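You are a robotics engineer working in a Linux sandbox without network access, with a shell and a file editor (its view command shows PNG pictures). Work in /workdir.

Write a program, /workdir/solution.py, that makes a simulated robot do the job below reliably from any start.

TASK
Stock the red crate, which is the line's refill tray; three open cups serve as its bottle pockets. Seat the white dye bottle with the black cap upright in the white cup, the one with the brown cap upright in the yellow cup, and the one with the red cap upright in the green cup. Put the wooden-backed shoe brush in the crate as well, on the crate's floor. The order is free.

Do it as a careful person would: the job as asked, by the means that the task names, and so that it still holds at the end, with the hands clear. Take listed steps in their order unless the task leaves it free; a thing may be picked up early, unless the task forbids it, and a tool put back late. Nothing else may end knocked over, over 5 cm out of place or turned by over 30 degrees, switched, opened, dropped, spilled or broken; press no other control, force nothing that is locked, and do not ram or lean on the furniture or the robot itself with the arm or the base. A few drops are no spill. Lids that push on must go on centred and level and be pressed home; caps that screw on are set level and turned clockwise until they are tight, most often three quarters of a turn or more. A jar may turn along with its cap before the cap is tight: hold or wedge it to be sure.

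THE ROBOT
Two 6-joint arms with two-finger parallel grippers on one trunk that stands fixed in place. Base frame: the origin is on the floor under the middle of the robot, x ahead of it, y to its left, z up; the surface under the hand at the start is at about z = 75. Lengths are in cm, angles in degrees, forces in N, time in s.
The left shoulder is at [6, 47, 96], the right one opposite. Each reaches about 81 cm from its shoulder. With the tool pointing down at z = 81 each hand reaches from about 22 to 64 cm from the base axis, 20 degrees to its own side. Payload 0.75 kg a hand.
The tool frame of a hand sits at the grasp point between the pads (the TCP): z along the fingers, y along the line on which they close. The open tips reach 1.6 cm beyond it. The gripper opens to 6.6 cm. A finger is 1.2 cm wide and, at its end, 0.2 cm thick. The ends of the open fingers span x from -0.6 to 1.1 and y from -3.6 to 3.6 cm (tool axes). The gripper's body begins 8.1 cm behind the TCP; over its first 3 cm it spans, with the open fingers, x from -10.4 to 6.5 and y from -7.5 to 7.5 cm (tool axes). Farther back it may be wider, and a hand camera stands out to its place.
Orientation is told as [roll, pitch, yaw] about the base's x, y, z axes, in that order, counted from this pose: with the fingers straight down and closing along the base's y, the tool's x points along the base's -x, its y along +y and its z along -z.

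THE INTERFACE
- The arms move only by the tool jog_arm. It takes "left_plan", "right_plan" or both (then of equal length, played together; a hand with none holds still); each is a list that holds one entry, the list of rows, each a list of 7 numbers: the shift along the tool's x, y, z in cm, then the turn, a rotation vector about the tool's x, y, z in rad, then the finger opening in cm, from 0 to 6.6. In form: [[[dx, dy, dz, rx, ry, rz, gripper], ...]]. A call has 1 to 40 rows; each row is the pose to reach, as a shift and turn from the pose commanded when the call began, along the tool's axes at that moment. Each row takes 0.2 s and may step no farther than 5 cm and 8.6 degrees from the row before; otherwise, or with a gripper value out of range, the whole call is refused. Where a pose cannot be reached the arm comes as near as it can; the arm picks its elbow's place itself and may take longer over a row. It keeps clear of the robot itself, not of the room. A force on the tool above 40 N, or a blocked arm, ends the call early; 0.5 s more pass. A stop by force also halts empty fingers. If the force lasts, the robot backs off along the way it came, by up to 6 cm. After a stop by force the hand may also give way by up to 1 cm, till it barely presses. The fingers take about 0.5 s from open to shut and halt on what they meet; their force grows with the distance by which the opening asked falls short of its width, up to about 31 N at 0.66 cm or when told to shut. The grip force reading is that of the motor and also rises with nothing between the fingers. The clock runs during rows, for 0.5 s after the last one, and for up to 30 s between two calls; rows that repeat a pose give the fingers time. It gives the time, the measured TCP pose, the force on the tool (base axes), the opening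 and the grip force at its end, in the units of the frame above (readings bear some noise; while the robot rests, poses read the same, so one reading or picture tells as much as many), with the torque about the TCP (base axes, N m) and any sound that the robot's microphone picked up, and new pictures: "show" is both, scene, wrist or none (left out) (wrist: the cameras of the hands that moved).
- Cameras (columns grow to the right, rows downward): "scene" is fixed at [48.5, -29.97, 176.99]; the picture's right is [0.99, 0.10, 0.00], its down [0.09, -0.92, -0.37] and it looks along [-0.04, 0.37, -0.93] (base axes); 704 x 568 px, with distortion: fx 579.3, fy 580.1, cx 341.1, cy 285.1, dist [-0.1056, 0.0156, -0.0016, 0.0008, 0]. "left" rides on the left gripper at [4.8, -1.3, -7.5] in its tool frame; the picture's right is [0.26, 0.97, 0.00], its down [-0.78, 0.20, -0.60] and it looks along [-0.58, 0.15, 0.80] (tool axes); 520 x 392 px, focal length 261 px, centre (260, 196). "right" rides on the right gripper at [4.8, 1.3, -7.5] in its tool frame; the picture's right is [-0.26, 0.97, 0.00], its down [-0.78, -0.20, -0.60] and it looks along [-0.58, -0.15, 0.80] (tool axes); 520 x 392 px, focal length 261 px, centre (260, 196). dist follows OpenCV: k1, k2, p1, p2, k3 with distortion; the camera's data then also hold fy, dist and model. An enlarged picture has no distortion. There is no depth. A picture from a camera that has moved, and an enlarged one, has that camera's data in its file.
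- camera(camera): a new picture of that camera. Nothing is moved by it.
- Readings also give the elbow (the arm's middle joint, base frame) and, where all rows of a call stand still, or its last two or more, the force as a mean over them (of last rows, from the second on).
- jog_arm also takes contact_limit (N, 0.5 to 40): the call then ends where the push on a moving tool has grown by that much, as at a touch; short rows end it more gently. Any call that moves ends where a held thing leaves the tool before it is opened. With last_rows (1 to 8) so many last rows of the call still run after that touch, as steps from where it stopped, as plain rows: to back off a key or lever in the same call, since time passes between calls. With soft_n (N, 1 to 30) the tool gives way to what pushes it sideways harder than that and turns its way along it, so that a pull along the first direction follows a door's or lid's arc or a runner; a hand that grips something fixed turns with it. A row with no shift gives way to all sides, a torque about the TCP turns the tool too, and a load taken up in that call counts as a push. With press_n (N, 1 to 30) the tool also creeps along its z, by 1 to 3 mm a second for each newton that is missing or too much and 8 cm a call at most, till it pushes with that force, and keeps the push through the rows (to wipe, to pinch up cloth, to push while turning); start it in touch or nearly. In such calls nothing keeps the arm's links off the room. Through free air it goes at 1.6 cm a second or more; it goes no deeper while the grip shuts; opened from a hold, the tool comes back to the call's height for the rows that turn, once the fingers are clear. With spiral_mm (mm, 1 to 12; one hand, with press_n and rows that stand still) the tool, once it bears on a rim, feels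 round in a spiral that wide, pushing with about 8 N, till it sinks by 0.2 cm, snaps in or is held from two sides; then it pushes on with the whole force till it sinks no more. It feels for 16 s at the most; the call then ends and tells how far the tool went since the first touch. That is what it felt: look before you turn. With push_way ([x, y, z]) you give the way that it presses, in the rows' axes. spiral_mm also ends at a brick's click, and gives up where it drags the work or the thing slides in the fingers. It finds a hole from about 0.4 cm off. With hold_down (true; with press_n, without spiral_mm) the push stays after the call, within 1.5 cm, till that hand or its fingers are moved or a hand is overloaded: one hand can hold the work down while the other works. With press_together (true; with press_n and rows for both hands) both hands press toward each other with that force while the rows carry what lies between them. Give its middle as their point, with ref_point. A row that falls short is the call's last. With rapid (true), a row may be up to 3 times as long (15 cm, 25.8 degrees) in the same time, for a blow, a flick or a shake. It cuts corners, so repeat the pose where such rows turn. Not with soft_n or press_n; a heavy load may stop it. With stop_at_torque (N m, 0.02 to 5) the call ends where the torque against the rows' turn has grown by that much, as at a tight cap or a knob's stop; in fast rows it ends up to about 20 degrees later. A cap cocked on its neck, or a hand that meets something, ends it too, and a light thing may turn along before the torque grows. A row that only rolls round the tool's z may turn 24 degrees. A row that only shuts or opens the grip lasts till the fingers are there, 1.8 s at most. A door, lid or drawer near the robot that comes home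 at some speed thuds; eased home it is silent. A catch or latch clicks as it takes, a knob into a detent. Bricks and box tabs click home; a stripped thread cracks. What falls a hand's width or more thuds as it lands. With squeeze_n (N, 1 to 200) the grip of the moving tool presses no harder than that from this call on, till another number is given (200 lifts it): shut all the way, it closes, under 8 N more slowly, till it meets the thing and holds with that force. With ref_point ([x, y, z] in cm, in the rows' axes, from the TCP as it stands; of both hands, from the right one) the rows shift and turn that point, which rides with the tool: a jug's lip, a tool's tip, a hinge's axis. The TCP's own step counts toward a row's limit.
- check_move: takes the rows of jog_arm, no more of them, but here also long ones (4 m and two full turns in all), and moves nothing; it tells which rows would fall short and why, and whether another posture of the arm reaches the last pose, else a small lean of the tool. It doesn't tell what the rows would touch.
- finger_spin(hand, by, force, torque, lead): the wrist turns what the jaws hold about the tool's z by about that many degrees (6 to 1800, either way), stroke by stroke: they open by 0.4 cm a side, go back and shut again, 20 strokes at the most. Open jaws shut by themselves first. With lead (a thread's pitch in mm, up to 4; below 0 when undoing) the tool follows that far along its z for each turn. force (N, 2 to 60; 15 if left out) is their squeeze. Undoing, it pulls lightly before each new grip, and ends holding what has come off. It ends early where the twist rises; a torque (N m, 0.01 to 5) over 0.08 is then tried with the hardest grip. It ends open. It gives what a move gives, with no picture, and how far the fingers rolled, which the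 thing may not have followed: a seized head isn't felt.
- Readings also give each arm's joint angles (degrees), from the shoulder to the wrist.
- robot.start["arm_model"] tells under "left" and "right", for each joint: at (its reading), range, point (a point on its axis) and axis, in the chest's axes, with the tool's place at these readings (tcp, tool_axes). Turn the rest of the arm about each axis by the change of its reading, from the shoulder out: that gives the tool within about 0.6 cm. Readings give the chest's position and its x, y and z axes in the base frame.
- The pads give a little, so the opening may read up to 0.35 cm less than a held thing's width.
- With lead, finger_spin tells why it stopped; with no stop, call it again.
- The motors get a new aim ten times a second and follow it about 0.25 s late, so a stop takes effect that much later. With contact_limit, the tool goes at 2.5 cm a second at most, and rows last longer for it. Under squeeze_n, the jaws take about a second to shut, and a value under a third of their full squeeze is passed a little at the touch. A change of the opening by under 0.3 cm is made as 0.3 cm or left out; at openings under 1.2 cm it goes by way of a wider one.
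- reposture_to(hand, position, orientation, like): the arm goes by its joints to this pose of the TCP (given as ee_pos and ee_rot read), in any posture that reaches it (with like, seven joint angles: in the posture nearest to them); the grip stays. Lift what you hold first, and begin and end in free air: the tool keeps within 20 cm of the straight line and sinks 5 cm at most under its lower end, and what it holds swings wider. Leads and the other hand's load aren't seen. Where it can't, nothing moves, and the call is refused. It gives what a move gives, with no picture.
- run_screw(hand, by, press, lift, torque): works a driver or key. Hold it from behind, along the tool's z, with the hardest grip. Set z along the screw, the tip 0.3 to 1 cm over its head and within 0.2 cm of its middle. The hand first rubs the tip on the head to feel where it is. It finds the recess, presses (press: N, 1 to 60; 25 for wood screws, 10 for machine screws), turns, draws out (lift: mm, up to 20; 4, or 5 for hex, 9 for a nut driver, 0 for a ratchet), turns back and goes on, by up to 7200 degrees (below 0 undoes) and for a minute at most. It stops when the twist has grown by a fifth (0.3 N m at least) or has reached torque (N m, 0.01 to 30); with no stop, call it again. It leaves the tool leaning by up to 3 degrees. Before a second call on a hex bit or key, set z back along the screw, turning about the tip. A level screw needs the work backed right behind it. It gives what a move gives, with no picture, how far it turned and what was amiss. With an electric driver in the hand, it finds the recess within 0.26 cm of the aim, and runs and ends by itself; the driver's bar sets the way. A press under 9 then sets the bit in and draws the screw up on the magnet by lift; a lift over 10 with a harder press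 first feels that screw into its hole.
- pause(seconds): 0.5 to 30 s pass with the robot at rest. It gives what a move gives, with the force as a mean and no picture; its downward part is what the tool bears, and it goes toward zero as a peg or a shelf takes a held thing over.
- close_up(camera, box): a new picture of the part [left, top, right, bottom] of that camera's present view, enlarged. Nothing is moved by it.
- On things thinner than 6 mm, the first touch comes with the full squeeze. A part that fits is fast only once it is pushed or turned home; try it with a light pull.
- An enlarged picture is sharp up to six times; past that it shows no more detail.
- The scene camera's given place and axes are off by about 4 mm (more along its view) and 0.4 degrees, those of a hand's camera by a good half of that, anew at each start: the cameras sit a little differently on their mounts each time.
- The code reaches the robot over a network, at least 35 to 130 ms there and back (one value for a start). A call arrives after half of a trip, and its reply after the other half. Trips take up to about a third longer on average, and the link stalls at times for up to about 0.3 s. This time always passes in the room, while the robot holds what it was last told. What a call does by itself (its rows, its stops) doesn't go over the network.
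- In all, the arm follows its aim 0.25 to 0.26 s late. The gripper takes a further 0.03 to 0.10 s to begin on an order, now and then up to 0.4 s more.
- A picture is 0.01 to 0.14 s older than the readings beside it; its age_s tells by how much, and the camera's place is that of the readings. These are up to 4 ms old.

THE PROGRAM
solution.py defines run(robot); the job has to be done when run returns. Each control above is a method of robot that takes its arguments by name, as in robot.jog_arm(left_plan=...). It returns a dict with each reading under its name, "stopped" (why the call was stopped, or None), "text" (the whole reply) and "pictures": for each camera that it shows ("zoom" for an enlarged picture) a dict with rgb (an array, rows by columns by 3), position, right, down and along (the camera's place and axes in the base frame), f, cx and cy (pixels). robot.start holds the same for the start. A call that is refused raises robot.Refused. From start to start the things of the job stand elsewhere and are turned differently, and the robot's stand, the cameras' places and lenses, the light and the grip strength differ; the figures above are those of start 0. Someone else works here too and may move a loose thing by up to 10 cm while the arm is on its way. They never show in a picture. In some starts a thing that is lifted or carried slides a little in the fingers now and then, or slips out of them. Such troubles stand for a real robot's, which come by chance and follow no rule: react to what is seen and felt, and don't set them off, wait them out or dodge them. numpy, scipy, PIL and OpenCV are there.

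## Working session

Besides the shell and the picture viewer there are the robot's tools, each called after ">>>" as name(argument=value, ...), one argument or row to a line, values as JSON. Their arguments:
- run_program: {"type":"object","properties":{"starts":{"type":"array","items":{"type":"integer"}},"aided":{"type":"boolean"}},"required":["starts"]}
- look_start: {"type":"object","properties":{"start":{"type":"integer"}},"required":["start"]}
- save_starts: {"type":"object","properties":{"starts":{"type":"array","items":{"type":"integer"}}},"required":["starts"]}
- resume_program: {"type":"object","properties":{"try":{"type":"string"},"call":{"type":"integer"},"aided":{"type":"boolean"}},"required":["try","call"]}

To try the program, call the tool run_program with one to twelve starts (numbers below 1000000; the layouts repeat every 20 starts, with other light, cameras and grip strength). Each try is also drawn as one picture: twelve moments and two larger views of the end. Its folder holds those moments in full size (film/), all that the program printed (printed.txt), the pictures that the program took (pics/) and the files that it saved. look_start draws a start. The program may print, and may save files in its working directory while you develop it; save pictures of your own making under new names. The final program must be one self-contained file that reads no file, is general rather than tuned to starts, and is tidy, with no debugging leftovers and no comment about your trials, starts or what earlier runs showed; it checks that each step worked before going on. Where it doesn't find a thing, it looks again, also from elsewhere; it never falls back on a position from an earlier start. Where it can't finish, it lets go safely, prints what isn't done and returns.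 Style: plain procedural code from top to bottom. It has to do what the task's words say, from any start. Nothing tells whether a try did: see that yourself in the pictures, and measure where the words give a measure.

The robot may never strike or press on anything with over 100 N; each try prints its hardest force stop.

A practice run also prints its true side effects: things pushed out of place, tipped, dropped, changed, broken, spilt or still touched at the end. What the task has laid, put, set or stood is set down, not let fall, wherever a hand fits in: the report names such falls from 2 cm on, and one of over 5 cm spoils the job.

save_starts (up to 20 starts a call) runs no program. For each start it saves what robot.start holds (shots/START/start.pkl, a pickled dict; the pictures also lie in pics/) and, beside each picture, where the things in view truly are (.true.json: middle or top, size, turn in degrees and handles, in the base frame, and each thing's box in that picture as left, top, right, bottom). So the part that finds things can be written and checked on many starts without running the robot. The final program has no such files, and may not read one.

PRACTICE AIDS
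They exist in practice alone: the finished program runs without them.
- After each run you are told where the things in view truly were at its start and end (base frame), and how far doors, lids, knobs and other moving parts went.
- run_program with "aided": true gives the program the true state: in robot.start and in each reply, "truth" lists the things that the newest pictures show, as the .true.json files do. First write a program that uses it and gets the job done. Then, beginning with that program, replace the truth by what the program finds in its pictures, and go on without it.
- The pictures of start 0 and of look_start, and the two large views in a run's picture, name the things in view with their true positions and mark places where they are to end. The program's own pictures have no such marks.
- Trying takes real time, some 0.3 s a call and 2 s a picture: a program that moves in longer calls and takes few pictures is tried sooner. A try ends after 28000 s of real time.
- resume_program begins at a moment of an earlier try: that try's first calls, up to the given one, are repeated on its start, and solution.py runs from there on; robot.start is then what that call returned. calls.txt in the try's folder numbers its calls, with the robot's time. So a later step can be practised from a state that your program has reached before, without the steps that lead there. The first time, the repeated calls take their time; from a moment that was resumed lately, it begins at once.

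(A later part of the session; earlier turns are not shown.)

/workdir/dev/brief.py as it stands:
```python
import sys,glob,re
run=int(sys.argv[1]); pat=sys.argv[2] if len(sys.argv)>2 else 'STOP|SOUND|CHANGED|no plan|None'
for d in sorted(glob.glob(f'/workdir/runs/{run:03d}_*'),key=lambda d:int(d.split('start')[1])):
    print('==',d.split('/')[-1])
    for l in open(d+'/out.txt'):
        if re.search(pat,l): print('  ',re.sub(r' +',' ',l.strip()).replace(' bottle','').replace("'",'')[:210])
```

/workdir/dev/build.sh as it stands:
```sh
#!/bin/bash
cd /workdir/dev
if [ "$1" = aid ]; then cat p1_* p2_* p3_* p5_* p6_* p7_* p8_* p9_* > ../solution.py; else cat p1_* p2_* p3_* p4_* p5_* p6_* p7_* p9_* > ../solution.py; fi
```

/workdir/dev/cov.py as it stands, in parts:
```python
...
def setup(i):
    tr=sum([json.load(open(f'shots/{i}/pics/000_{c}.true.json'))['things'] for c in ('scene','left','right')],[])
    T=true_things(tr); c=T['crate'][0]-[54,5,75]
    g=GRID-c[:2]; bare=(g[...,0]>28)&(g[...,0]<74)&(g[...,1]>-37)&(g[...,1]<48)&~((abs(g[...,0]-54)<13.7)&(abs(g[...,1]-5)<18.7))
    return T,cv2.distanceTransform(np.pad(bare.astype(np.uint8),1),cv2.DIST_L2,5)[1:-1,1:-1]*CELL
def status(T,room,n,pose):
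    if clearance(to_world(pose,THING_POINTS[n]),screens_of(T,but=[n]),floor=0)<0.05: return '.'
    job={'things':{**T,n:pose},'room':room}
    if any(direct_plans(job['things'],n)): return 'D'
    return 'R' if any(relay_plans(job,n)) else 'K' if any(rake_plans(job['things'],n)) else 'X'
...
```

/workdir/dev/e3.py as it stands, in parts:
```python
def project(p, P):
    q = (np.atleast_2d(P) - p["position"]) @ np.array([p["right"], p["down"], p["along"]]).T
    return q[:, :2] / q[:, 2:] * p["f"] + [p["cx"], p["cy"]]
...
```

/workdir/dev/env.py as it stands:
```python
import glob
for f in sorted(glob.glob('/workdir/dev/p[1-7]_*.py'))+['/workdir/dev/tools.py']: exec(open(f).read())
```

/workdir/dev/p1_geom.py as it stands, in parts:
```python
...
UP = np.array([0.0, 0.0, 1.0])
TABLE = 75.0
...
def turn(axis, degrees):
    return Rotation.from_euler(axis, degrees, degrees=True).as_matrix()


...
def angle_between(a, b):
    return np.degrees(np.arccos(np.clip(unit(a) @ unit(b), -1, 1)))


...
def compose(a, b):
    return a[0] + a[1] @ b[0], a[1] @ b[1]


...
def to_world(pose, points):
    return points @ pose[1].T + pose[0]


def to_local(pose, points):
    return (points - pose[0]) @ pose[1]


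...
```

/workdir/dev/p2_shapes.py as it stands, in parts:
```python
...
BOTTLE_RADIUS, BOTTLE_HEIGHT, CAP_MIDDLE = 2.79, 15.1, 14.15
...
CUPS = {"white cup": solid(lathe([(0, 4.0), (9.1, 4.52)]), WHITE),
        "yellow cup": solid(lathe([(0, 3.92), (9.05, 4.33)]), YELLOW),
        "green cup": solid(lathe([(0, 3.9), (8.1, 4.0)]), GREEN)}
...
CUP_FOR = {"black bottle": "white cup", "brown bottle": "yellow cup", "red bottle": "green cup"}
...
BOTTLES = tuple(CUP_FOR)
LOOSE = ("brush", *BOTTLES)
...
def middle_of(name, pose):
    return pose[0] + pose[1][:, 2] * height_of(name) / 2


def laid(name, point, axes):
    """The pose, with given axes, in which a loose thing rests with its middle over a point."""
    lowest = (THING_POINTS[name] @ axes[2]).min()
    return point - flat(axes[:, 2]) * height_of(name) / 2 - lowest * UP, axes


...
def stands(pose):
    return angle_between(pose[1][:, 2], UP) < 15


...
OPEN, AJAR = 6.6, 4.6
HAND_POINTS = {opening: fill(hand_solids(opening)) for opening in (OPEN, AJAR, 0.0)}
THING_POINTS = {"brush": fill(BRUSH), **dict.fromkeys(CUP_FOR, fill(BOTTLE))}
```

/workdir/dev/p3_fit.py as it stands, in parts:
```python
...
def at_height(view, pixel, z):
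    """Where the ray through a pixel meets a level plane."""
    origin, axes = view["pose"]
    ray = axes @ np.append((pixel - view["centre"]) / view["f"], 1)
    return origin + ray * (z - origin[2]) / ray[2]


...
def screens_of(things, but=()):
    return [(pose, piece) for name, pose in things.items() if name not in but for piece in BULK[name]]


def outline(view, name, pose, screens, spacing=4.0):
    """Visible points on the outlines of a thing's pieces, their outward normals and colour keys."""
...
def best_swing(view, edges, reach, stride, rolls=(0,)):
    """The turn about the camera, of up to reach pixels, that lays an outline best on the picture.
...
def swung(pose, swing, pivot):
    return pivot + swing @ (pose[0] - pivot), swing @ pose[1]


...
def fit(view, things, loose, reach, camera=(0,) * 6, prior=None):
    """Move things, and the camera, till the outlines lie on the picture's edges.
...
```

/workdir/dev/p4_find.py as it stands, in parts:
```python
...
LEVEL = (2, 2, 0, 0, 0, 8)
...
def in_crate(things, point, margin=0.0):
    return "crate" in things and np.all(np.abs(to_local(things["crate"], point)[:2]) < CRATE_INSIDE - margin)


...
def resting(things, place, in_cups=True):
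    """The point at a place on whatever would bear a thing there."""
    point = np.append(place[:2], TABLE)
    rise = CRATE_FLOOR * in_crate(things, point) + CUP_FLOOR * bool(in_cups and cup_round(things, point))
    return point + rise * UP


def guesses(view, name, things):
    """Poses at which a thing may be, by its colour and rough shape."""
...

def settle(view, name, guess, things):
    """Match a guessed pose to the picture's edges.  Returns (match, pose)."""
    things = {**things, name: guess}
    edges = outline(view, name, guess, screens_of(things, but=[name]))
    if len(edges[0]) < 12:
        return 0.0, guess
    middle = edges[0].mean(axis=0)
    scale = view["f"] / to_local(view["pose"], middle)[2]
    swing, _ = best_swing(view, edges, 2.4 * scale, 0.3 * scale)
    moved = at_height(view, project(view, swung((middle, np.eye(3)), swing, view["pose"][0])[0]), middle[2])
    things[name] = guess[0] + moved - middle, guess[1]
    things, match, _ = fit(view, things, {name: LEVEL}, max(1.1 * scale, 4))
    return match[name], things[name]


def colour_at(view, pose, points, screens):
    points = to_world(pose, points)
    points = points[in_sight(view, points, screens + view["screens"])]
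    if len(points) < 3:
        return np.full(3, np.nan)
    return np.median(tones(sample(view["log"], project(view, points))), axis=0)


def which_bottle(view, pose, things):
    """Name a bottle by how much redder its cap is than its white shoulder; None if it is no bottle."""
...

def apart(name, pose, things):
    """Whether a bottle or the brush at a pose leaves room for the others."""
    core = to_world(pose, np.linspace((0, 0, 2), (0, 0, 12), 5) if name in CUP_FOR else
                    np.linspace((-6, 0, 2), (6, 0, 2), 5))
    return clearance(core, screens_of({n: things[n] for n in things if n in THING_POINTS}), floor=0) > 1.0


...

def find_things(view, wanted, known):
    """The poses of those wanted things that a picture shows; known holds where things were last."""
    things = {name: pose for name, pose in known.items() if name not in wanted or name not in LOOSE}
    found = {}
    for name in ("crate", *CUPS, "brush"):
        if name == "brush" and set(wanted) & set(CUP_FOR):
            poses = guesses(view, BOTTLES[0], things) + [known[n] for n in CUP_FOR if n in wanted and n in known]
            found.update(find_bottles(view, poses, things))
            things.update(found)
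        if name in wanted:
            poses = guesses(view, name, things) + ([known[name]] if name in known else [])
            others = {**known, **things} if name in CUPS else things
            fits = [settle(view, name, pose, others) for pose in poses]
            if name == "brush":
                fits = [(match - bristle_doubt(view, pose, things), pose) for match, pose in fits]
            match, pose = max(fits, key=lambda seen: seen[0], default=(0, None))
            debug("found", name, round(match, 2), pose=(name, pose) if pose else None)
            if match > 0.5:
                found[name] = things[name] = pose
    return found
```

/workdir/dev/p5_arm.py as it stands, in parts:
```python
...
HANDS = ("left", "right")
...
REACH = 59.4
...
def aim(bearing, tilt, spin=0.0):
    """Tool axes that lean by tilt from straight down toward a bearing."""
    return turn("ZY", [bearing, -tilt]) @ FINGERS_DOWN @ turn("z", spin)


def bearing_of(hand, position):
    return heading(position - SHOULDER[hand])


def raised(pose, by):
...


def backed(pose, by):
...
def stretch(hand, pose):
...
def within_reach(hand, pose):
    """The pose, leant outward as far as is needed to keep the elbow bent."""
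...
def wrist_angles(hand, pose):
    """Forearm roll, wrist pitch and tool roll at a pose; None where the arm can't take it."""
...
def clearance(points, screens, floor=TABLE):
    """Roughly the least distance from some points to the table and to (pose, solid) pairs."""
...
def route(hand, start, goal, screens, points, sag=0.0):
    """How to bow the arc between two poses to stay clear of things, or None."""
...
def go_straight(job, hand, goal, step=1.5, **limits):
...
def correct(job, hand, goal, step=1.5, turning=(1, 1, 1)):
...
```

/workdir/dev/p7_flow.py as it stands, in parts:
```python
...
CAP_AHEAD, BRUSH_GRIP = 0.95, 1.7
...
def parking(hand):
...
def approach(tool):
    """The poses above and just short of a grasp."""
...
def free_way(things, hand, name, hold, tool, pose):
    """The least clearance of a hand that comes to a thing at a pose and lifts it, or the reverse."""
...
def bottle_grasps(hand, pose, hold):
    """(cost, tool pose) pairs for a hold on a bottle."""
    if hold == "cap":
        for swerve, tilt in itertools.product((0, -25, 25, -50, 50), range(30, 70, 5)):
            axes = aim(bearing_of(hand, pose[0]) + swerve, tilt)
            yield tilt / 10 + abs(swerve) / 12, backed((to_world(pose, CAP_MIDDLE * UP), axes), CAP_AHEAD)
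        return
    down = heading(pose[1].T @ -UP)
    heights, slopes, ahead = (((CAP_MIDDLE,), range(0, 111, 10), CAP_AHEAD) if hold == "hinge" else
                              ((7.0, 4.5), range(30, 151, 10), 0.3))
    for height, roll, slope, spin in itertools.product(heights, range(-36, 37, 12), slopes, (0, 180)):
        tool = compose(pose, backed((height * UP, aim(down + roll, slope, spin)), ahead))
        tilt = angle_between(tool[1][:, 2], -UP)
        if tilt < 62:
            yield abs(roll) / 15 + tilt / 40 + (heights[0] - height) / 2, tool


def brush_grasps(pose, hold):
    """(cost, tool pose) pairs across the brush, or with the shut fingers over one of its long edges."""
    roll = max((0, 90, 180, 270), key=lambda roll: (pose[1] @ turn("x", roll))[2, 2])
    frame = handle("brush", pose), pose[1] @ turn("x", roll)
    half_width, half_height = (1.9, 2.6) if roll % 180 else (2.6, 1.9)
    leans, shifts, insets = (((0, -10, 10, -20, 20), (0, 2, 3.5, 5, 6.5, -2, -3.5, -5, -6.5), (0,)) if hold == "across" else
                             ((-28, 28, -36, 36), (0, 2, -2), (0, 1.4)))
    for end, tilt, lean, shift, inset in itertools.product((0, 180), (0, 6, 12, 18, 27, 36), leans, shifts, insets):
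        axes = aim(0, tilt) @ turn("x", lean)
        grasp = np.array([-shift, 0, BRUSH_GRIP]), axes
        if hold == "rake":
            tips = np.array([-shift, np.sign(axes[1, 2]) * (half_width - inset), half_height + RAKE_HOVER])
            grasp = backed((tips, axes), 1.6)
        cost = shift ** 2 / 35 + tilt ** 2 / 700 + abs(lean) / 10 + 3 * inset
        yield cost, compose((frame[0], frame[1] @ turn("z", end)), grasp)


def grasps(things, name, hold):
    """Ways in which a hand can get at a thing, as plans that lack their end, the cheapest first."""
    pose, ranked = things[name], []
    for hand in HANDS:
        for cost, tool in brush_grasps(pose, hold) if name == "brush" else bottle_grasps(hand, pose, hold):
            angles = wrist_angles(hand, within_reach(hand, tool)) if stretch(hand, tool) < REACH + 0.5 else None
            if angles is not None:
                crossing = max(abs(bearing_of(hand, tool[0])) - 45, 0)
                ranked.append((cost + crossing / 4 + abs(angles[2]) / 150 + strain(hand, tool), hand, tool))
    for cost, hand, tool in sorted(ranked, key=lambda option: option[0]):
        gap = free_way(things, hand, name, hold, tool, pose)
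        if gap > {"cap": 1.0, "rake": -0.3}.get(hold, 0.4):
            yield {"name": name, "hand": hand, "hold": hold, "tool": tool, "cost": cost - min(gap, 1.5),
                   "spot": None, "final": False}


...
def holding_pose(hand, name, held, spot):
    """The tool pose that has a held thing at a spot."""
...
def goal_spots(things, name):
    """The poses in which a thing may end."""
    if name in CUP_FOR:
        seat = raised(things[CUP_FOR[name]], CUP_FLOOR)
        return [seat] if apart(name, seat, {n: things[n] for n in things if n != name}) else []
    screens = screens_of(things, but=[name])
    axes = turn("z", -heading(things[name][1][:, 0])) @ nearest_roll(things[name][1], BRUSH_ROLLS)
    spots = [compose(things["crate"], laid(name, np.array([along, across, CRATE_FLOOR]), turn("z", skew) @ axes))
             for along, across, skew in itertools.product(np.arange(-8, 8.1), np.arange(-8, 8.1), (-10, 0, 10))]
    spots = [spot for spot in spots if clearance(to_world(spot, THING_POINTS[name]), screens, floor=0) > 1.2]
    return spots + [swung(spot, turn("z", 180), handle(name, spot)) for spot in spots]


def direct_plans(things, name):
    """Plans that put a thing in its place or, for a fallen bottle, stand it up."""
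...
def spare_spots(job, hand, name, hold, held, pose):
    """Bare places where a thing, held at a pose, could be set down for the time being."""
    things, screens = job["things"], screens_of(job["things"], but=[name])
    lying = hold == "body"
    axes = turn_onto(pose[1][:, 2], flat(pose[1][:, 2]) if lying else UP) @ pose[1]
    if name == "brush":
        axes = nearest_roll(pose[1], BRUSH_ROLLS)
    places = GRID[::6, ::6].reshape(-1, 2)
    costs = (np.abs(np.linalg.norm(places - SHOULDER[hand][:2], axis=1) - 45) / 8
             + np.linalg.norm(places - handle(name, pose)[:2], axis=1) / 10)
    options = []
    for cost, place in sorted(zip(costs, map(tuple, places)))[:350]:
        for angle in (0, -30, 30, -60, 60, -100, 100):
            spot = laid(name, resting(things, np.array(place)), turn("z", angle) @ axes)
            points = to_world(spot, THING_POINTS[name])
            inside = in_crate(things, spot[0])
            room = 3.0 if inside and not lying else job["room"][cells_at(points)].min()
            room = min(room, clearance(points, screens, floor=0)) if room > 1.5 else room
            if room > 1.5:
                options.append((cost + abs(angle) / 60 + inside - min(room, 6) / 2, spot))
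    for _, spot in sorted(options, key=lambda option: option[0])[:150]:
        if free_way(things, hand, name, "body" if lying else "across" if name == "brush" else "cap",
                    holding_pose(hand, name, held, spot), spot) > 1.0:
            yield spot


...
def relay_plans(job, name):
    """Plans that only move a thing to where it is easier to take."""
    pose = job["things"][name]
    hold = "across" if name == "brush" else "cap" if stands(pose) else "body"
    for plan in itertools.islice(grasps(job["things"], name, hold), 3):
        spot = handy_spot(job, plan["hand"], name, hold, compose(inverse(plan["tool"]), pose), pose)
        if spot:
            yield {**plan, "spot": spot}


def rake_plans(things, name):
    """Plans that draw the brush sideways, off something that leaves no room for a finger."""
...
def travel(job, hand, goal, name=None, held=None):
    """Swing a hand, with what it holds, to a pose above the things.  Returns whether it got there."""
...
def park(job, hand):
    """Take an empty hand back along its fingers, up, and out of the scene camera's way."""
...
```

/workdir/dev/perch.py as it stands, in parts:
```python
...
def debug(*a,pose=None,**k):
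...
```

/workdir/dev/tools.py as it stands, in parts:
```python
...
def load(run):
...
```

```bash
cd /workdir; cat > dev/e11.py <<'E'

_carry_out = carry_out
def carry_out(job, plan):
    name, hand = plan["name"], plan["hand"]
    if name in CUP_FOR and name not in job.setdefault("pushed", set()) and stands(job["things"][name]):
        job["pushed"].add(name)
        rng = np.random.default_rng(int(abs(job["robot"].start["left_ee_pos"][0]) * 100) + len(job["pushed"]))
        pose = job["things"][name]
        way = turn("z", (-90 if hand == "left" else 90) + rng.uniform(-40, 40))[:, 0]
        a = (pose[0] + 15.2 * UP - 4 * way, aim(bearing_of(hand, pose[0]), 10))
        job["grip"][hand] = 0.0
        travel(job, hand, raised(a, 10))
        correct(job, hand, raised(a, 3)); correct(job, hand, a)
        c = job["command"][hand]
        go_straight(job, hand, (c[0] + 8.5 * way, c[1]), 1.0)
        go_straight(job, hand, raised(job["command"][hand], 10), 2.0)
        debug("PUSH", name, way)
        park(job, hand)
        return
    return _carry_out(job, plan)
E
python3 - <<'E'
p='/workdir/dev/p4_find.py'; s=open(p).read()
old=s[s.index('def apart('):s.index('def find_things')]
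new='''def apart(pose, things):
    """Whether a bottle at a pose leaves room for the other things.  Standing, it may be in a cup."""
    solids = screens_of(things, but=CUPS if stands(pose) else ())
    return clearance(to_world(pose, np.linspace((0, 0, 2), (0, 0, 12), 5)), solids, floor=0) > 1.0


def propped(view, match, pose, things):
    """A bottle's (match, pose), or a clearly better one that leans on something or is up on the rims."""
    name, screens = BOTTLES[0], screens_of(things)
    pixel, options = project(view, middle_of(name, pose)), []
    for bearing, tilt in itertools.product(range(0, 360, 30), (28, 45, 62)):
        guess = laid(name, resting(things, pose[0]), turn("ZY", [bearing, tilt]))
        middle = middle_of(name, guess)
        options.append(slide(view, name, (guess[0] + at_height(view, pixel, middle[2]) - middle, guess[1]), screens, 4))
    starts = [(guess, (2, 2, 0.5, 10, 10, 10)) for _, guess in sorted(options, key=lambda seen: -seen[0])[:3]]
    middle = middle_of(name, pose)
    higher = at_height(view, pixel, middle[2] + 9)
    if in_crate(things, higher, -3) and pose[0][2] < TABLE + 6:
        starts.append(((pose[0] + higher - middle, pose[1]), (4, 4, 5, 6, 6, 6)))
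    best = max(match + 0.12, 0.82), None
    for guess, leeway in starts:
        seen, matches, _ = fit(view, {**things, name: guess}, {name: leeway}, 5)
        if matches[name] > best[0] and (leeway[2] < 1 or middle_of(name, seen[name])[2] > middle[2] + 6):
            best = matches[name], seen[name]
    return best if best[1] else (match, pose)


def name_bottles(view, fits, things, least):
    """The best pose for each bottle that is not among the things yet, from some (match, pose) pairs."""
    found = {}
    for match, pose in sorted(fits, key=lambda seen: -seen[0]):
        others = {**things, **found}
        if match > least and apart(pose, others):
            name = which_bottle(view, pose, others)
            if name and name not in others:
                debug("found", name, round(match, 2), round(angle_between(pose[1][:, 2], UP)), pose=(name, pose))
                found[name] = pose
    return found


def find_bottles(view, wanted, known, things):
    """Bottles that plainly stand or lie and, if that isn't all of them, those in other attitudes."""
    poses = guesses(view, BOTTLES[0], things) + [known[name] for name in wanted if name in known]
    fits = [settle(view, BOTTLES[0], pose, things) for pose in poses]
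    found = name_bottles(view, fits, things, 0.88)
    if set(wanted) - set(found):
        things = {**things, **found}
        fits = sorted((seen for seen in fits if apart(seen[1], found)), key=lambda seen: -seen[0])
        found.update(name_bottles(view, [propped(view, *seen, things) for seen in fits[:10]], things, 0.55))
    return found


'''
s=s.replace(old,new)
old=s[s.index('def settle('):s.index('def colour_at')]
new='''def slide(view, name, guess, screens, reach):
    """Shift a guessed pose level, by up to reach, to where its outline lies best.  Returns (score, pose)."""
    edges = outline(view, name, guess, screens)
    if len(edges[0]) < 12:
        return 0.0, guess
    middle = edges[0].mean(axis=0)
    scale = view["f"] / to_local(view["pose"], middle)[2]
    swing, score = best_swing(view, edges, reach * scale, reach * scale / 8)
    moved = at_height(view, project(view, swung((middle, np.eye(3)), swing, view["pose"][0])[0]), middle[2])
    return score, (guess[0] + moved - middle, guess[1])


def settle(view, name, guess, things):
    """Match a guessed pose to the picture's edges.  Returns (match, pose)."""
    score, pose = slide(view, name, guess, screens_of(things, but=[name]), 2.4)
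    if score == 0:
        return 0.0, guess
    scale = view["f"] / to_local(view["pose"], middle_of(name, pose))[2]
    things, match, _ = fit(view, {**things, name: pose}, {name: LEVEL}, max(1.1 * scale, 4))
    return match[name], things[name]


'''
s=s.replace(old,new)
s=s.replace('''            poses = guesses(view, BOTTLES[0], things) + [known[n] for n in CUP_FOR if n in wanted and n in known]
            found.update(find_bottles(view, poses, things))
''','''            found.update(find_bottles(view, [n for n in BOTTLES if n in wanted], known, things))
''')
open(p,'w').write(s)
p='/workdir/dev/p7_flow.py'; s=open(p).read()
s=s.replace("apart(name, seat, {n: things[n] for n in things if n != name})","apart(seat, {n: things[n] for n in things if n != name})")
open(p,'w').write(s)
E
grep -n "things, name: \|{\*\*things, name" dev/p4_find.py; time (timeout 550 python3 dev/perch.py a > /tmp/pa.txt 2>&1 & timeout 550 python3 dev/perch.py b > /tmp/pb.txt 2>&1; wait); cat /tmp/pa.txt /tmp/pb.txt
```

```text
137:    things, match, _ = fit(view, {**things, name: pose}, {name: LEVEL}, max(1.1 * scale, 4))
195:        seen, matches, _ = fit(view, {**things, name: guess}, {name: leeway}, 5)
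23/23 53 bla MISSING([53.6, 25.7, 77.8])
23/23 187 bro MISSING([45.6, 14.2, 78.3])
23/32 72 bla MISSING([43.6, 49.6, 82.4])
23/32 96 bla MISSING([42.8, 50.2, 82.4])
black bottle [-0.03 -0.02 -0.01 -0.    0.06]
brown bottle [0.16 0.16 0.22 0.26 0.28]
red bottle [0.69 0.87 0.9  0.96 1.  ]
17/7 84 bro MISSING([43.2, 35.2, 82.4])
24/23 53 bla MISSING([53.4, 25.7, 77.8])
24/27 132 bro MISSING([50.9, -9.1, 78.5])
24/27 168 bro MISSING([51.8, -9.5, 78.5])
black bottle [-0.03 -0.02 -0.01  0.    0.03]
brown bottle [0.15 0.17 0.2  0.24 0.28]
red bottle [0.57 0.85 0.9  0.96 1.01]
real	3m6.153s
user	5m40.965s
sys	0m1.438s
```

```bash
cd /workdir; python3 - <<'E'
p='/workdir/dev/p4_find.py'; s=open(p).read()
old=s[s.index('def propped('):s.index('def name_bottles')]
new='''def propped(view, match, pose, things):
    """(match, pose) pairs, clearly better than a bottle's own, that have it leaning or up on the rims."""
    name, screens, middle = BOTTLES[0], screens_of(things), middle_of(BOTTLES[0], pose)
    pixel, leaning = project(view, middle), []
    for bearing, tilt in itertools.product(range(0, 360, 30), (28, 45, 62)):
        position, axes = laid(name, resting(things, middle), turn("ZY", [bearing, tilt]))
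        centre = middle_of(name, (position, axes))
        leaning.append(slide(view, name, (position + at_height(view, pixel, centre[2]) - centre, axes), screens, 4))
    starts = [(guess, (2, 2, 0.5, 10, 10, 10)) for _, guess in sorted(leaning, key=lambda seen: -seen[0])[:3]]
    higher = at_height(view, pixel, middle[2] + 9)
    if in_crate(things, higher, -3) and pose[0][2] < TABLE + 6:
        starts.append(((pose[0] + higher - middle, pose[1]), (4, 4, 5, 6, 6, 6)))
    for guess, leeway in starts:
        seen, matches, _ = fit(view, {**things, name: guess}, {name: leeway}, 5)
        if matches[name] > max(match + 0.12, 0.82) and abs(seen[name][0][2] - guess[0][2]) < 3:
            yield matches[name], seen[name]


'''
s=s.replace(old,new)
s=s.replace('''        found.update(name_bottles(view, [propped(view, *seen, things) for seen in fits[:10]], things, 0.55))
''','''        fits += [better for seen in fits[:10] for better in propped(view, *seen, things)]
        found.update(name_bottles(view, fits, things, 0.55))
''')
s=s.replace("    if score == 0:\n","    if score <= 0:\n")
open(p,'w').write(s)
E
cat > /tmp/a.py <<'E'
exec(open('dev/cov.py').read().split("if __name__")[0])
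n='black bottle'
T,room=setup(3); T['brush']=next(direct_plans(T,'brush'))['spot']
rng=np.random.default_rng(1); k=0
while k<25:
    p=to_world(T['crate'],np.array([rng.uniform(-17,17),rng.uniform(-12,12),0.4])); a=rng.uniform(0,360)
    pose=laid(n,p,turn('ZY',[a,90])); st=status(T,room,n,pose)
    if st=='.': continue
    k+=1
    if st=='X':
        TT={**T,n:pose}; gaps=[]
        for hand in HANDS:
            for cost,tool in bottle_grasps(hand,pose,'body'):
                if stretch(hand,tool)<REACH+0.5 and wrist_angles(hand,within_reach(hand,tool)) is not None:
                    gaps.append((round(free_way(TT,hand,n,'body',tool,pose),1),round(free_way({'crate':T['crate']},hand,n,'body',tool,pose),1)))
        print((p-T['crate'][0])[:2],round(a),'grasps',len(list(grasps(TT,n,'body'))),'best',max(gaps),'crate only',max(g[1] for g in gaps))
E
python3 /tmp/a.py
```

```text
[-3.57  9.58] 138 grasps 0 best (np.float64(0.3), np.float64(0.4)) crate only 1.9
[-6.27  8.59] 241 grasps 6 best (np.float64(0.8), np.float64(1.0)) crate only 1.2
[-4.23  8.46] 136 grasps 1 best (np.float64(0.5), np.float64(0.7)) crate only 1.9
[-4.21 10.91] 326 grasps 5 best (np.float64(1.0), np.float64(1.1)) crate only 1.4
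[-7.97  7.57] 256 grasps 0 best (np.float64(0.1), np.float64(0.4)) crate only 0.7
[-2.15  8.53] 307 grasps 0 best (np.float64(0.1), np.float64(0.1)) crate only 1.8
[-4.25  5.61] 4 grasps 0 best (np.float64(0.2), np.float64(1.8)) crate only 1.8
[-1.26  7.99] 272 grasps 0 best (np.float64(-0.2), np.float64(0.2)) crate only 1.9
[-3.73  8.22] 144 grasps 1 best (np.float64(0.5), np.float64(0.5)) crate only 1.9
[-4.1   7.83] 135 grasps 1 best (np.float64(0.6), np.float64(0.7)) crate only 1.9
[-3.52  7.11] 142 grasps 0 best (np.float64(0.4), np.float64(0.4)) crate only 1.9
[-4.14  5.19] 4 grasps 0 best (np.float64(-0.2), np.float64(1.8)) crate only 1.8
[-1.38 10.03] 118 grasps 0 best (np.float64(-0.5), np.float64(-0.0)) crate only 1.9
```

```bash
cd /workdir; python3 - <<'E'
p='/workdir/dev/p7_flow.py'; s=open(p).read()
old=s[s.index("    heights, slopes, ahead = "):s.index("def brush_grasps")]
new='''    heights, rolls, slopes, ahead = (((CAP_MIDDLE,), range(-36, 37, 12), range(0, 111, 10), CAP_AHEAD) if hold == "hinge"
                                     else ((7.0, 4.5, 9.5), range(-24, 25, 8), range(30, 151, 10), 0.3))
    for height, roll, slope, spin in itertools.product(heights, rolls, slopes, (0, 180)):
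        tool = compose(pose, backed((height * UP, aim(down + roll, slope, spin)), ahead))
        tilt = angle_between(tool[1][:, 2], -UP)
        if tilt < 62:
            yield abs(roll) / 15 + tilt / 40 + abs(heights[0] - height) / 2, tool


'''
s=s.replace(old,new)
s=s.replace('''if gap > {"cap": 1.0, "rake": -0.3}.get(hold, 0.4):''','''if gap > {"cap": 1.0, "body": -0.3, "rake": -0.3}.get(hold, 0.4):''')
s=s.replace('''                    holding_pose(hand, name, held, spot), spot) > 1.0:''','''                    holding_pose(hand, name, held, spot), spot) > (0.0 if lying else 1.0):''')
s=s.replace('''    for plan in itertools.islice(grasps(job["things"], name, hold), 3):
''','''    plans = sorted(itertools.islice(grasps(job["things"], name, hold), 20), key=lambda plan: plan["cost"])
    for plan in plans[:3]:
''')
open(p,'w').write(s)
E
(timeout 500 python3 dev/cov.py crate black_bottle 0 3 &  timeout 500 python3 dev/cov.py crate brown_bottle 7 13; wait)
```

```text
0 black bottle RRDRRRDRRRDRRDRRDRDRRRRRR | DDDDDDDDDDDDDDD 21s
3 black bottle RRRRRRRRRRRRRRRRRRRRRRRRX | DDDDDDDDDDDDDDD 28s
7 brown bottle RRRRRRRRRRRRRRRRRRRRRRRRX | DDDDDDDDDDDDDDD 34s
13 brown bottle RRDRRRRRRRRRDRRRRDRDRRRRR | DDDDDDDDDDDDDDD 25s
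```

```bash
cd /workdir; cat dev/p[1-7]_* dev/e11.py dev/p9_* > solution.py; python3 -c "import ast;ast.parse(open('solution.py').read())"
```

```text
(no output)
```

>>> run_program(
  starts=[26,23,27],
  aided=true,
)

```text
start 26: the program ran to its end; ended at 796 s after 294 calls; force stops 0; side effects: dye black tipped; picture: runs/025_start26/film.png
truly, at the start (base frame, cm): black dye bottle middle [46.0, 31.0, 82.4], turned -90.0 degrees; mix cup top [60.0, 16.0, 75.8], turned -90.0 degrees; brown dye bottle middle [59.0, 31.0, 82.4], turned -90.0 degrees; mixed cup top [60.0, 5.0, 75.8], turned -90.0 degrees; red dye bottle middle [43.0, -21.0, 82.4], turned -90.0 degrees; dirty cup top [60.0, -6.0, 75.8], turned -90.0 degrees; shoe brush middle [60.0, -22.0, 76.9], turned 0.0 degrees; reject crate middle [54.0, 5.0, 80.0], turned -90.0 degrees; red dye bottle cap middle [43.0, -21.0, 89.2], turned -90.0 degrees; black dye bottle cap middle [46.0, 31.0, 89.2], turned -90.0 degrees; brown dye bottle cap middle [59.0, 31.0, 89.2], turned -90.0 degrees; used glue cup middle [60.0, -6.0, 79.4], turned -90.0 degrees; batch cup middle [60.0, 5.0, 79.9], turned -90.0 degrees; mixing cup middle [60.0, 16.0, 79.9], turned -90.0 degrees
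truly, at the end (base frame, cm): black dye bottle middle [54.0, 27.2, 77.8], turned -114.0 degrees; mix cup top [60.0, 15.9, 75.8], turned -90.0 degrees; brown dye bottle middle [60.3, 4.7, 83.2], turned -118.0 degrees; red dye bottle middle [59.9, -5.9, 83.2], turned 68.0 degrees; shoe brush middle [49.0, -3.4, 77.3], turned 92.0 degrees; reject crate middle [54.0, 4.9, 80.0], turned -90.0 degrees; outsole middle [50.3, -48.0, 78.6], turned -86.0 degrees; outsole middle [50.3, -47.0, 77.3], turned -90.0 degrees
Not done: the black bottle is not in the white cup and can't be found.

start 23: the program ran to its end; ended at 427 s after 219 calls; force stops 0; side effects: none; picture: runs/025_start23/film.png
truly, at the start (base frame, cm): black dye bottle middle [36.0, 31.0, 82.4], turned -90.0 degrees; mix cup top [50.0, 16.0, 75.8], turned -90.0 degrees; brown dye bottle middle [49.0, 31.0, 82.4], turned -90.0 degrees; mixed cup top [50.0, 5.0, 75.8], turned -90.0 degrees; red dye bottle middle [33.0, -21.0, 82.4], turned -90.0 degrees; dirty cup top [50.0, -6.0, 75.8], turned -90.0 degrees; shoe brush middle [50.0, -22.0, 76.9], turned 0.0 degrees; reject crate middle [44.0, 5.0, 80.0], turned -90.0 degrees; red dye bottle cap middle [33.0, -21.0, 89.2], turned -90.0 degrees; black dye bottle cap middle [36.0, 31.0, 89.2], turned -90.0 degrees; brown dye bottle cap middle [49.0, 31.0, 89.2], turned -90.0 degrees; used glue cup middle [50.0, -6.0, 79.4], turned -90.0 degrees; batch cup middle [50.0, 5.0, 79.9], turned -90.0 degrees; mixing cup middle [50.0, 16.0, 79.9], turned -90.0 degrees
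truly, at the end (base frame, cm): black dye bottle middle [50.0, 15.2, 83.2], turned -49.0 degrees; brown dye bottle middle [50.2, 4.9, 83.2], turned 56.0 degrees; mixed cup top [50.0, 5.0, 75.8], turned -90.0 degrees; red dye bottle middle [49.9, -5.9, 83.2], turned -75.0 degrees; dirty cup top [50.0, -6.0, 75.8], turned -90.0 degrees; shoe brush middle [38.9, -1.4, 77.3], turned 89.0 degrees; reject crate middle [44.0, 4.9, 80.0], turned -90.0 degrees; outsole middle [40.4, -48.0, 78.6], turned -86.0 degrees; outsole middle [40.4, -47.0, 77.3], turned -90.0 degrees; pattern board middle [46.0, -51.0, 75.8], turned -88.0 degrees; outsole middle [52.3, -50.9, 78.6], turned -79.0 degrees; outsole middle [52.4, -50.0, 77.3], turned -82.0 degrees
Done: the three bottles stand in their cups and the brush lies in the crate.

start 27: the program ran to its end; ended at 451 s after 235 calls; force stops 0; side effects: none; picture: runs/025_start27/film.png
truly, at the start (base frame, cm): black dye bottle middle [41.0, 21.0, 82.4], turned -90.0 degrees; mix cup top [55.0, 6.0, 75.8], turned -90.0 degrees; brown dye bottle middle [54.0, 21.0, 82.4], turned -90.0 degrees; mixed cup top [55.0, -5.0, 75.8], turned -90.0 degrees; red dye bottle middle [38.0, -31.0, 82.4], turned -90.0 degrees; dirty cup top [55.0, -16.0, 75.8], turned -90.0 degrees; shoe brush middle [55.0, -32.0, 76.9], turned 0.0 degrees; reject crate middle [49.0, -5.0, 80.0], turned -90.0 degrees; black dye bottle cap middle [41.0, 21.0, 89.2], turned -90.0 degrees; red dye bottle cap middle [38.0, -31.0, 89.2], turned -90.0 degrees; brown dye bottle cap middle [54.0, 21.0, 89.2], turned -90.0 degrees; mixing cup middle [55.0, 6.0, 79.9], turned -90.0 degrees; used glue cup middle [55.0, -16.0, 79.4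], turned -90.0 degrees; batch cup middle [55.0, -5.0, 79.9], turned -90.0 degrees
truly, at the end (base frame, cm): black dye bottle middle [55.2, 6.1, 83.2], turned 2.0 degrees; mix cup top [55.0, 6.0, 75.8], turned -90.0 degrees; brown dye bottle middle [55.5, -4.7, 83.2], turned 63.0 degrees; red dye bottle middle [55.4, -16.0, 83.2], turned -137.0 degrees; dirty cup top [55.0, -16.0, 75.8], turned -90.0 degrees; shoe brush middle [43.4, -11.1, 77.3], turned -90.0 degrees; reject crate middle [49.0, -5.1, 80.0], turned -90.0 degrees; outsole middle [45.4, -58.0, 78.6], turned -86.0 degrees; outsole middle [45.4, -57.0, 77.3], turned -90.0 degrees; pattern board middle [51.0, -61.0, 75.8], turned -88.0 degrees
Done: the three bottles stand in their cups and the brush lies in the crate.
```

```bash
cd /workdir; bash dev/build.sh; for s in 26 23 27; do echo == $s; grep -A14 "PUSH" runs/025_start$s/out.txt | grep -v redness | grep "PUSH\|MISSING\|plan\|found.*bottle" | grep -v "found.* 0 | off" | cut -c1-150; done; python3 dev/brief.py 25 'STOP|SHORT|no plan|DISTURBED|let go' | cut -c1-150; grep MISSING runs/025_start26/out.txt | head -5
```

```text
== 26
51 117s PUSH black bottle [ 0.34 -0.94 -0.  ]
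54 121s MISSING ['black bottle']
56 136s MISSING ['black bottle']
70 179s PUSH brown bottle [-0.16 -0.99 -0.  ]
74 185s MISSING ['black bottle', 'brown bottle']
76 200s found brown bottle 0.84 49 | off [-0.3 -1.2  0.6] ax [-4.8 -2.6]
76 200s MISSING ['black bottle']
163 422s PUSH red bottle [0.57 0.82 0.  ]
165 426s found red bottle 1.0 90 | off [-14.7  -3.1  -0. ] ax [-0.  0.]
166 426s MISSING ['black bottle']
168 440s found black bottle 0.95 90 | off [-0.2 -0.3 -0. ] ax [-0. -0.]
== 23
40 93s PUSH black bottle [-0.12 -0.99 -0.  ]
42 97s found black bottle 0.98 28 | off [-0.1 -0.5  0.1] ax [-0.  -0.2]
43 97s plan black bottle hinge -1.01 left [-39.07  36.8   89.68  -1.04  -1.98 -62.35] None
104 216s PUSH brown bottle [ 0.2  -0.98 -0.  ]
107 221s found brown bottle 1.0 90 | off [-13.3   6.5  -0. ] ax [0. 0.]
108 221s plan brown bottle hinge -0.8 left [-14.49  62.8   78.68 -19.52  -4.46 -12.38] None
167 331s PUSH red bottle [0.21 0.98 0.  ]
169 335s found red bottle 0.98 27 | off [-0.8 -3.5  0.8] ax [-25.4   4.6]
170 335s plan red bottle hinge -0.19 right [49.05 42.79 89.71 -2.79  1.65 30.53] None
== 27
44 96s PUSH black bottle [-0.59 -0.81 -0.  ]
46 100s found black bottle 1.0 90 | off [12.6  8.4 -0. ] ax [ 0. -0.]
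47 100s plan black bottle hinge 2.1 left [-57.06  37.7   78.74  -0.    -0.   -87.8 ] None
104 212s PUSH brown bottle [ 0.41 -0.91 -0.  ]
107 218s found brown bottle 0.98 90 | off [-13.1   6.9  -0. ] ax [0. 0.]
108 218s plan brown bottle body -0.35 left [-20.32  63.98  78.07 -19.85  -2.53  -6.96] (array([38.92, 34.71, 77.79]), 152)
187 361s PUSH red bottle [-0.53  0.85  0.  ]
189 365s found red bottle 1.0 90 | off [ 10.  -10.8  -0. ] ax [-0. -0.]
190 365s plan red bottle hinge 0.62 right [51.35 35.13 78.74 -0.    0.   79.17] None
== 025_start23
   57 125s let go black [24. 7.2 75. ]
   122 247s let go brown [50.4 33.6 75. ]
   182 360s let go red [ 45.6 -24. 75. ]
== 025_start26
   97 253s let go brown [33.6 12. 75. ]
   111 300s no plan black [47.06 29.87 77.79] [ 0.92 -0.4 0. ]
   207 555s let go red [ 38.4 -24. 75. ]
== 025_start27
   61 129s let go black [28.8 9.6 75. ]
   121 239s let go brown [38.92 34.71 77.79]
   143 281s let go brown [45.6 24. 75. ]
   200 389s STOP stopped in row 19 (right hand): the held thing left the tool; the commanded pose is now the measured one
54 121s MISSING ['black bottle']
56 136s MISSING ['black bottle']
58 144s MISSING ['black bottle']
61 154s MISSING ['black bottle']
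74 185s MISSING ['black bottle', 'brown bottle']
```

```bash
cd /workdir; grep -n "MISSING\|no plan\|found black\| plan " runs/025_start26/out.txt | cut -c1-120 | awk -F: '{print $2}' | tr '\n' ';' | cut -c1-2500; cat > /tmp/a.py <<'E'
exec(open('dev/env.py').read())
D=load('25/26'); ims=[]
for k in (53,56,58,168,111,280):
    while 'camera' not in D['calls'][k][1]: k-=1
    c=D['calls'][k]; im=list(c[2]['pictures'].values())[0]['rgb']
    print(k,c[1],[(t['name'],t['centre'],t['tilt'],t['yaw']) for t in c[2]['truth'] if 'black' in t['name']])
    ims.append(cv2.resize(im,(620,480)))
cv2.imwrite('my/v.png',np.vstack([np.hstack(ims[:3]),np.hstack(ims[3:])])[...,::-1])
E
echo; python3 /tmp/a.py
```

```text
3 12s found black bottle 0.9 0 | off [-0.2 -0.6 -0. ] ax [0. 0.];4 12s plan brush across -1.88 right [ 25.95  55.98  78.6    0.    -0.   -25.77] (array([48.75, -3.71, 75.4 ]), 90);16 46s found black bottle 0.89 0 | off [-0.2 -0.6 -0. ] ax [0. 0.];17 46s plan brush across -1.96 right [ 21.53  49.57  78.6    0.    -0.   -21.61] (array([48.76, -3.71, 75.4 ]), 90);45 102s found black bottle 0.89 0 | off [-0.2 -0.6 -0. ] ax [0. 0.];54 121s MISSING ['black bottle'];56 136s MISSING ['black bottle'];58 144s MISSING ['black bottle'];61 154s MISSING ['black bottle'];74 185s MISSING ['black bottle', 'brown bottle'];76 200s MISSING ['black bottle'];78 208s MISSING ['black bottle'];81 218s MISSING ['black bottle'];85 231s plan brown bottle hinge 0.12 left [-23.32  57.5   87.94  -1.01 -11.25  95.16] None;108 279s MISSING ['black bottle'];110 295s found black bottle 0.96 90 | off [-0.2 -0.3 -0. ] ax [-0. -0.];111 300s no plan black bottle [47.06 29.87 77.79] [ 0.92 -0.4   0.  ];112 300s plan brown bottle cap 3.23 left [-51.93  43.66  89.76 -50.    -0.    -0.  ] (array([59.68,  4.3 ,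 75.8 ]), ;141 346s MISSING ['black bottle'];143 362s found black bottle 0.96 90 | off [-0.1 -0.2 -0. ] ax [-0. -0.];145 366s plan black bottle body 1.61 left [-22.72  51.22  77.94 -60.2   -4.93   6.4 ] (array([31.8 ,  9.47, 77.79]),;147 366s MISSING ['black bottle'];149 382s MISSING ['black bottle'];151 389s MISSING ['black bottle'];154 398s MISSING ['black bottle'];166 426s MISSING ['black bottle'];168 440s found black bottle 0.95 90 | off [-0.2 -0.3 -0. ] ax [-0. -0.];170 445s plan black bottle body 1.72 left [-22.75  51.22  77.94 -60.22  -4.44   6.68] (array([31.87,  9.45, 77.79]),;172 445s MISSING ['black bottle'];174 460s found black bottle 0.95 90 | off [-0.2 -0.3 -0. ] ax [-0. -0.];176 465s plan black bottle body 1.69 left [-22.73  51.22  77.94 -60.22  -4.45   6.68] (array([31.87,  9.45, 77.79]),;178 465s MISSING ['black bottle'];180 482s found black bottle 0.94 90 | off [-0.1 -0.2 -0. ] ax [-0. -0.];182 487s plan black bottle body 1.64 left [-22.7   51.22  77.94 -60.2   -4.92   6.41] (array([31.8 ,  9.47, 77.79]),;184 487s MISSING ['black bottle'];186 504s MISSING ['black bottle'];188 511s MISSING ['black bottle'];191 520s MISSING ['black bottle'];195 533s plan red bottle hinge -1.16 right [ 21.32  58.61  78.73  -9.82  -1.88 -10.7 ] None;216 573s MISSING ['black bottle'];218 588s MISSING ['black bottle'];220 595s MISSING ['black bottle'];223 605s MISSING ['black bottle'];227 618s plan

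53 {'camera': 'scene'} [('black dye bottle', [54.0, 27.2, 77.8], 90, -114.0)]
56 {'camera': 'left'} [('black dye bottle', [54.0, 27.2, 77.8], 90, -114.0), ('black dye bottle cap', [60.2, 24.5, 77.8], 90, -114.0)]
58 {'camera': 'left'} [('black dye bottle', [54.0, 27.2, 77.8], 90, -114.0)]
168 {'camera': 'left'} [('black dye bottle', [54.0, 27.2, 77.8], 90, -114.0), ('black dye bottle cap', [60.2, 24.5, 77.8], 90, -114.0)]
110 {'camera': 'left'} [('black dye bottle', [54.0, 27.2, 77.8], 90, -114.0), ('black dye bottle cap', [60.2, 24.5, 77.8], 90, -114.0)]
279 {'camera': 'right'} [('black dye bottle', [54.0, 27.2, 77.8], 90, -114.0)]
```

View /workdir/my/v.png

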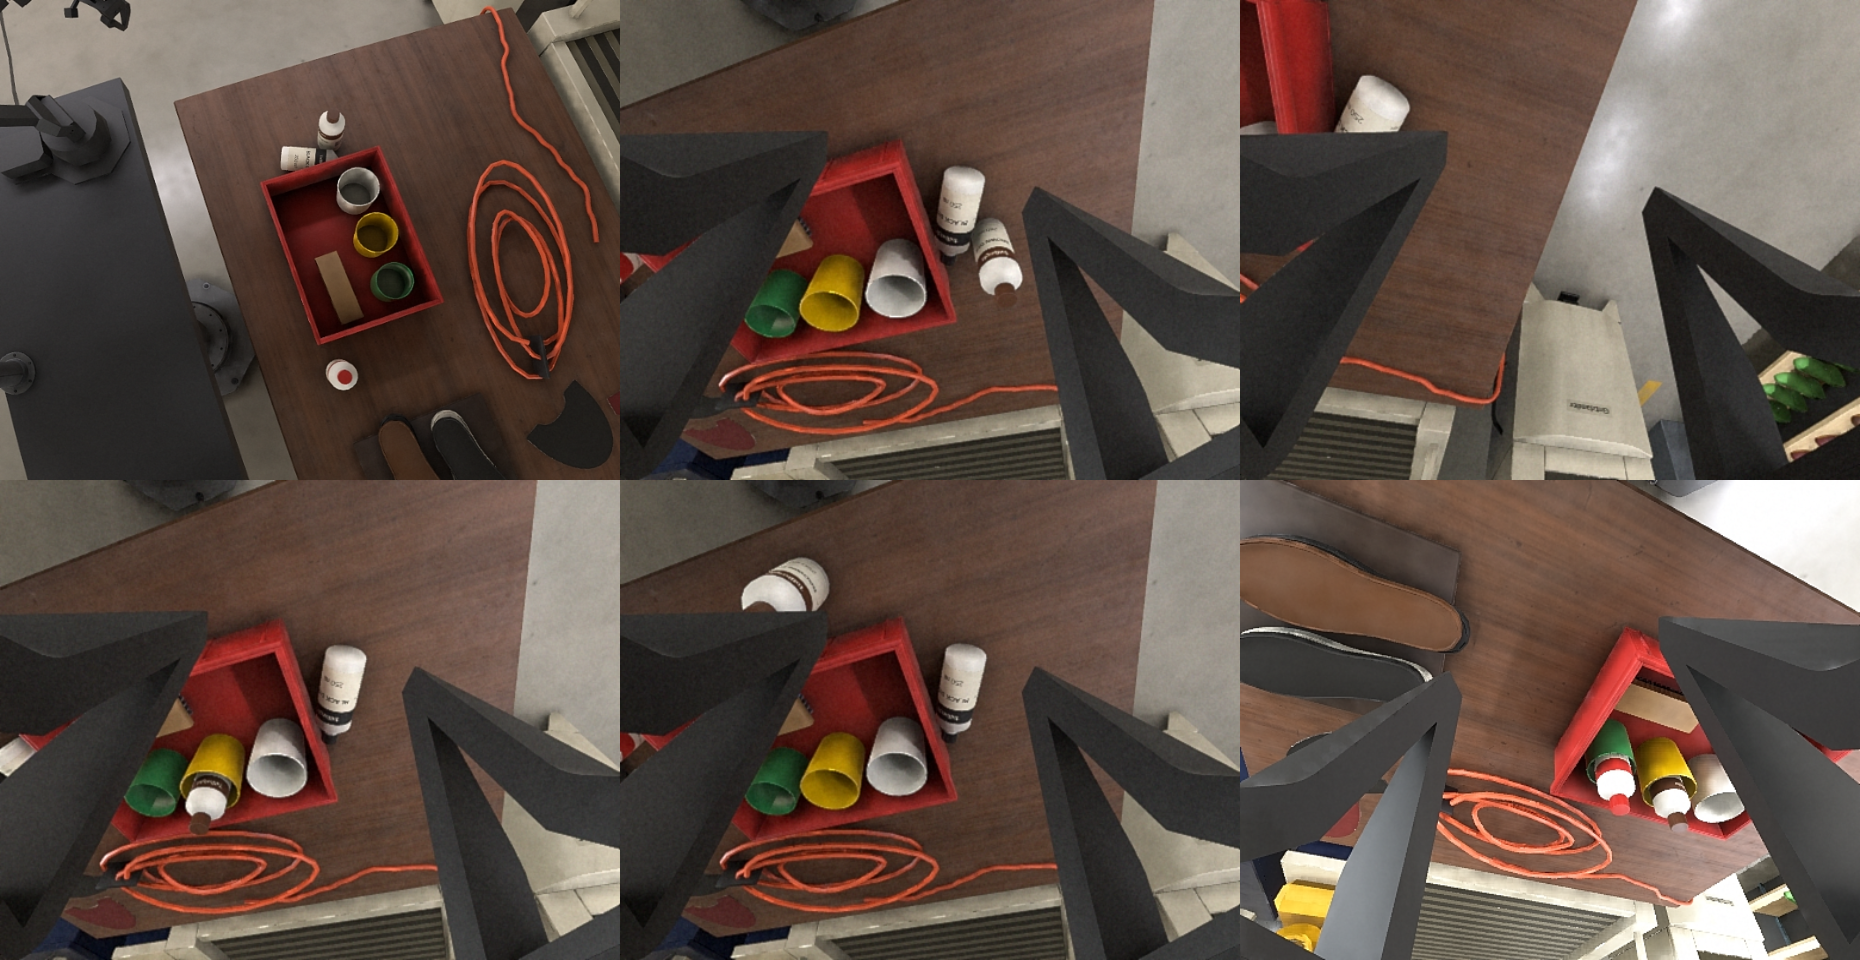

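```bash
cd /workdir; sed -n '/^145 366s plan/,+4p' runs/025_start26/out.txt | cut -c1-160; cat > dev/wall.py <<'E'
exec(open('dev/cov.py').read().split("if __name__")[0])
def status2(T,room,n,pose):
    job={'things':{**T,n:pose},'room':room}; TT=job['things']
    for tag,kind in (('D',direct_plans(TT,n)),('R',relay_plans(job,n)),('K',rake_plans(TT,n))):
        for p in itertools.islice(kind,10):
            if route(p['hand'],parking(p['hand']),approach(p['tool'])[0],screens_of(TT),HAND_POINTS[OPEN]) is not None: return tag
            tag=tag.lower()
        if tag.islower(): return tag
    return 'X'
n=sys.argv[1].replace('_',' ')
for i in map(int,sys.argv[2:]):
    T,room=setup(i); t=time.time(); rows=[]; side=np.sign(T[n][0][1]-T['crate'][0][1])
    for m in LOOSE:
        if m==n: break
        T[m]=next(direct_plans(T,m))['spot']
    for dx in (-7,0,7):
        row=''
        for a in (0,-10,-24,-45,-90,-135,-156,-170,180,170,150,90,30,10):
            pose=laid(n,T[n][0]*[0,1,1]+[T['crate'][0][0]+dx,0,0],turn('ZY',[a*side,90]))
            pts=to_world(pose,THING_POINTS[n]); pose=(pose[0]+[0,T['crate'][0][1]+side*18.3-side*(side*pts[:,1]).min(),0],pose[1])
            row+='.' if clearance(to_world(pose,THING_POINTS[n]),screens_of(T,but=[n,'crate']),floor=0)<0 else status2(T,room,n,pose)
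        rows.append(row)
    print(i,n,' | '.join(rows),'%.0fs'%(time.time()-t))
E
(timeout 550 python3 dev/wall.py brown_bottle 0 3 & timeout 550 python3 dev/wall.py red_bottle 0 3; wait)
```

```text
145 366s plan black bottle body 1.61 left [-22.72  51.22  77.94 -60.2   -4.93   6.4 ] (array([31.8 ,  9.47, 77.79]), -104)
145 366s travel left [47.9  30.11 99.  ] None
146 366s found crate 0.95 | off [-0.2 -0.6 -0. ] ax [-0.  0.]
146 366s found white cup 1.0 | off [-0.2 -0.5 -0. ] ax [ 0. -0.]
146 366s found yellow cup 0.94 | off [ 0.1 -0.5 -0. ] ax [ 0. -0.]
0 red bottle XRRRRRRRXDDDDD | XRrRRRRRXDDDDD | XRRRRRRXXDDDDD 24s
3 red bottle XXrRRRRRXDDDDD | XRRRRRRRXDDDDD | XRrRRRRRXDDDDD 27s
0 brown bottle XRrRRRRRXDDDDD | XRrRRRRRXDDDDD | XRRRRRRXXDDDDD 27s
3 brown bottle XXRRRRRRXDDDDD | XRrRRRRRXDDDDD | XRrRRRRRXDDDDD 27s
```

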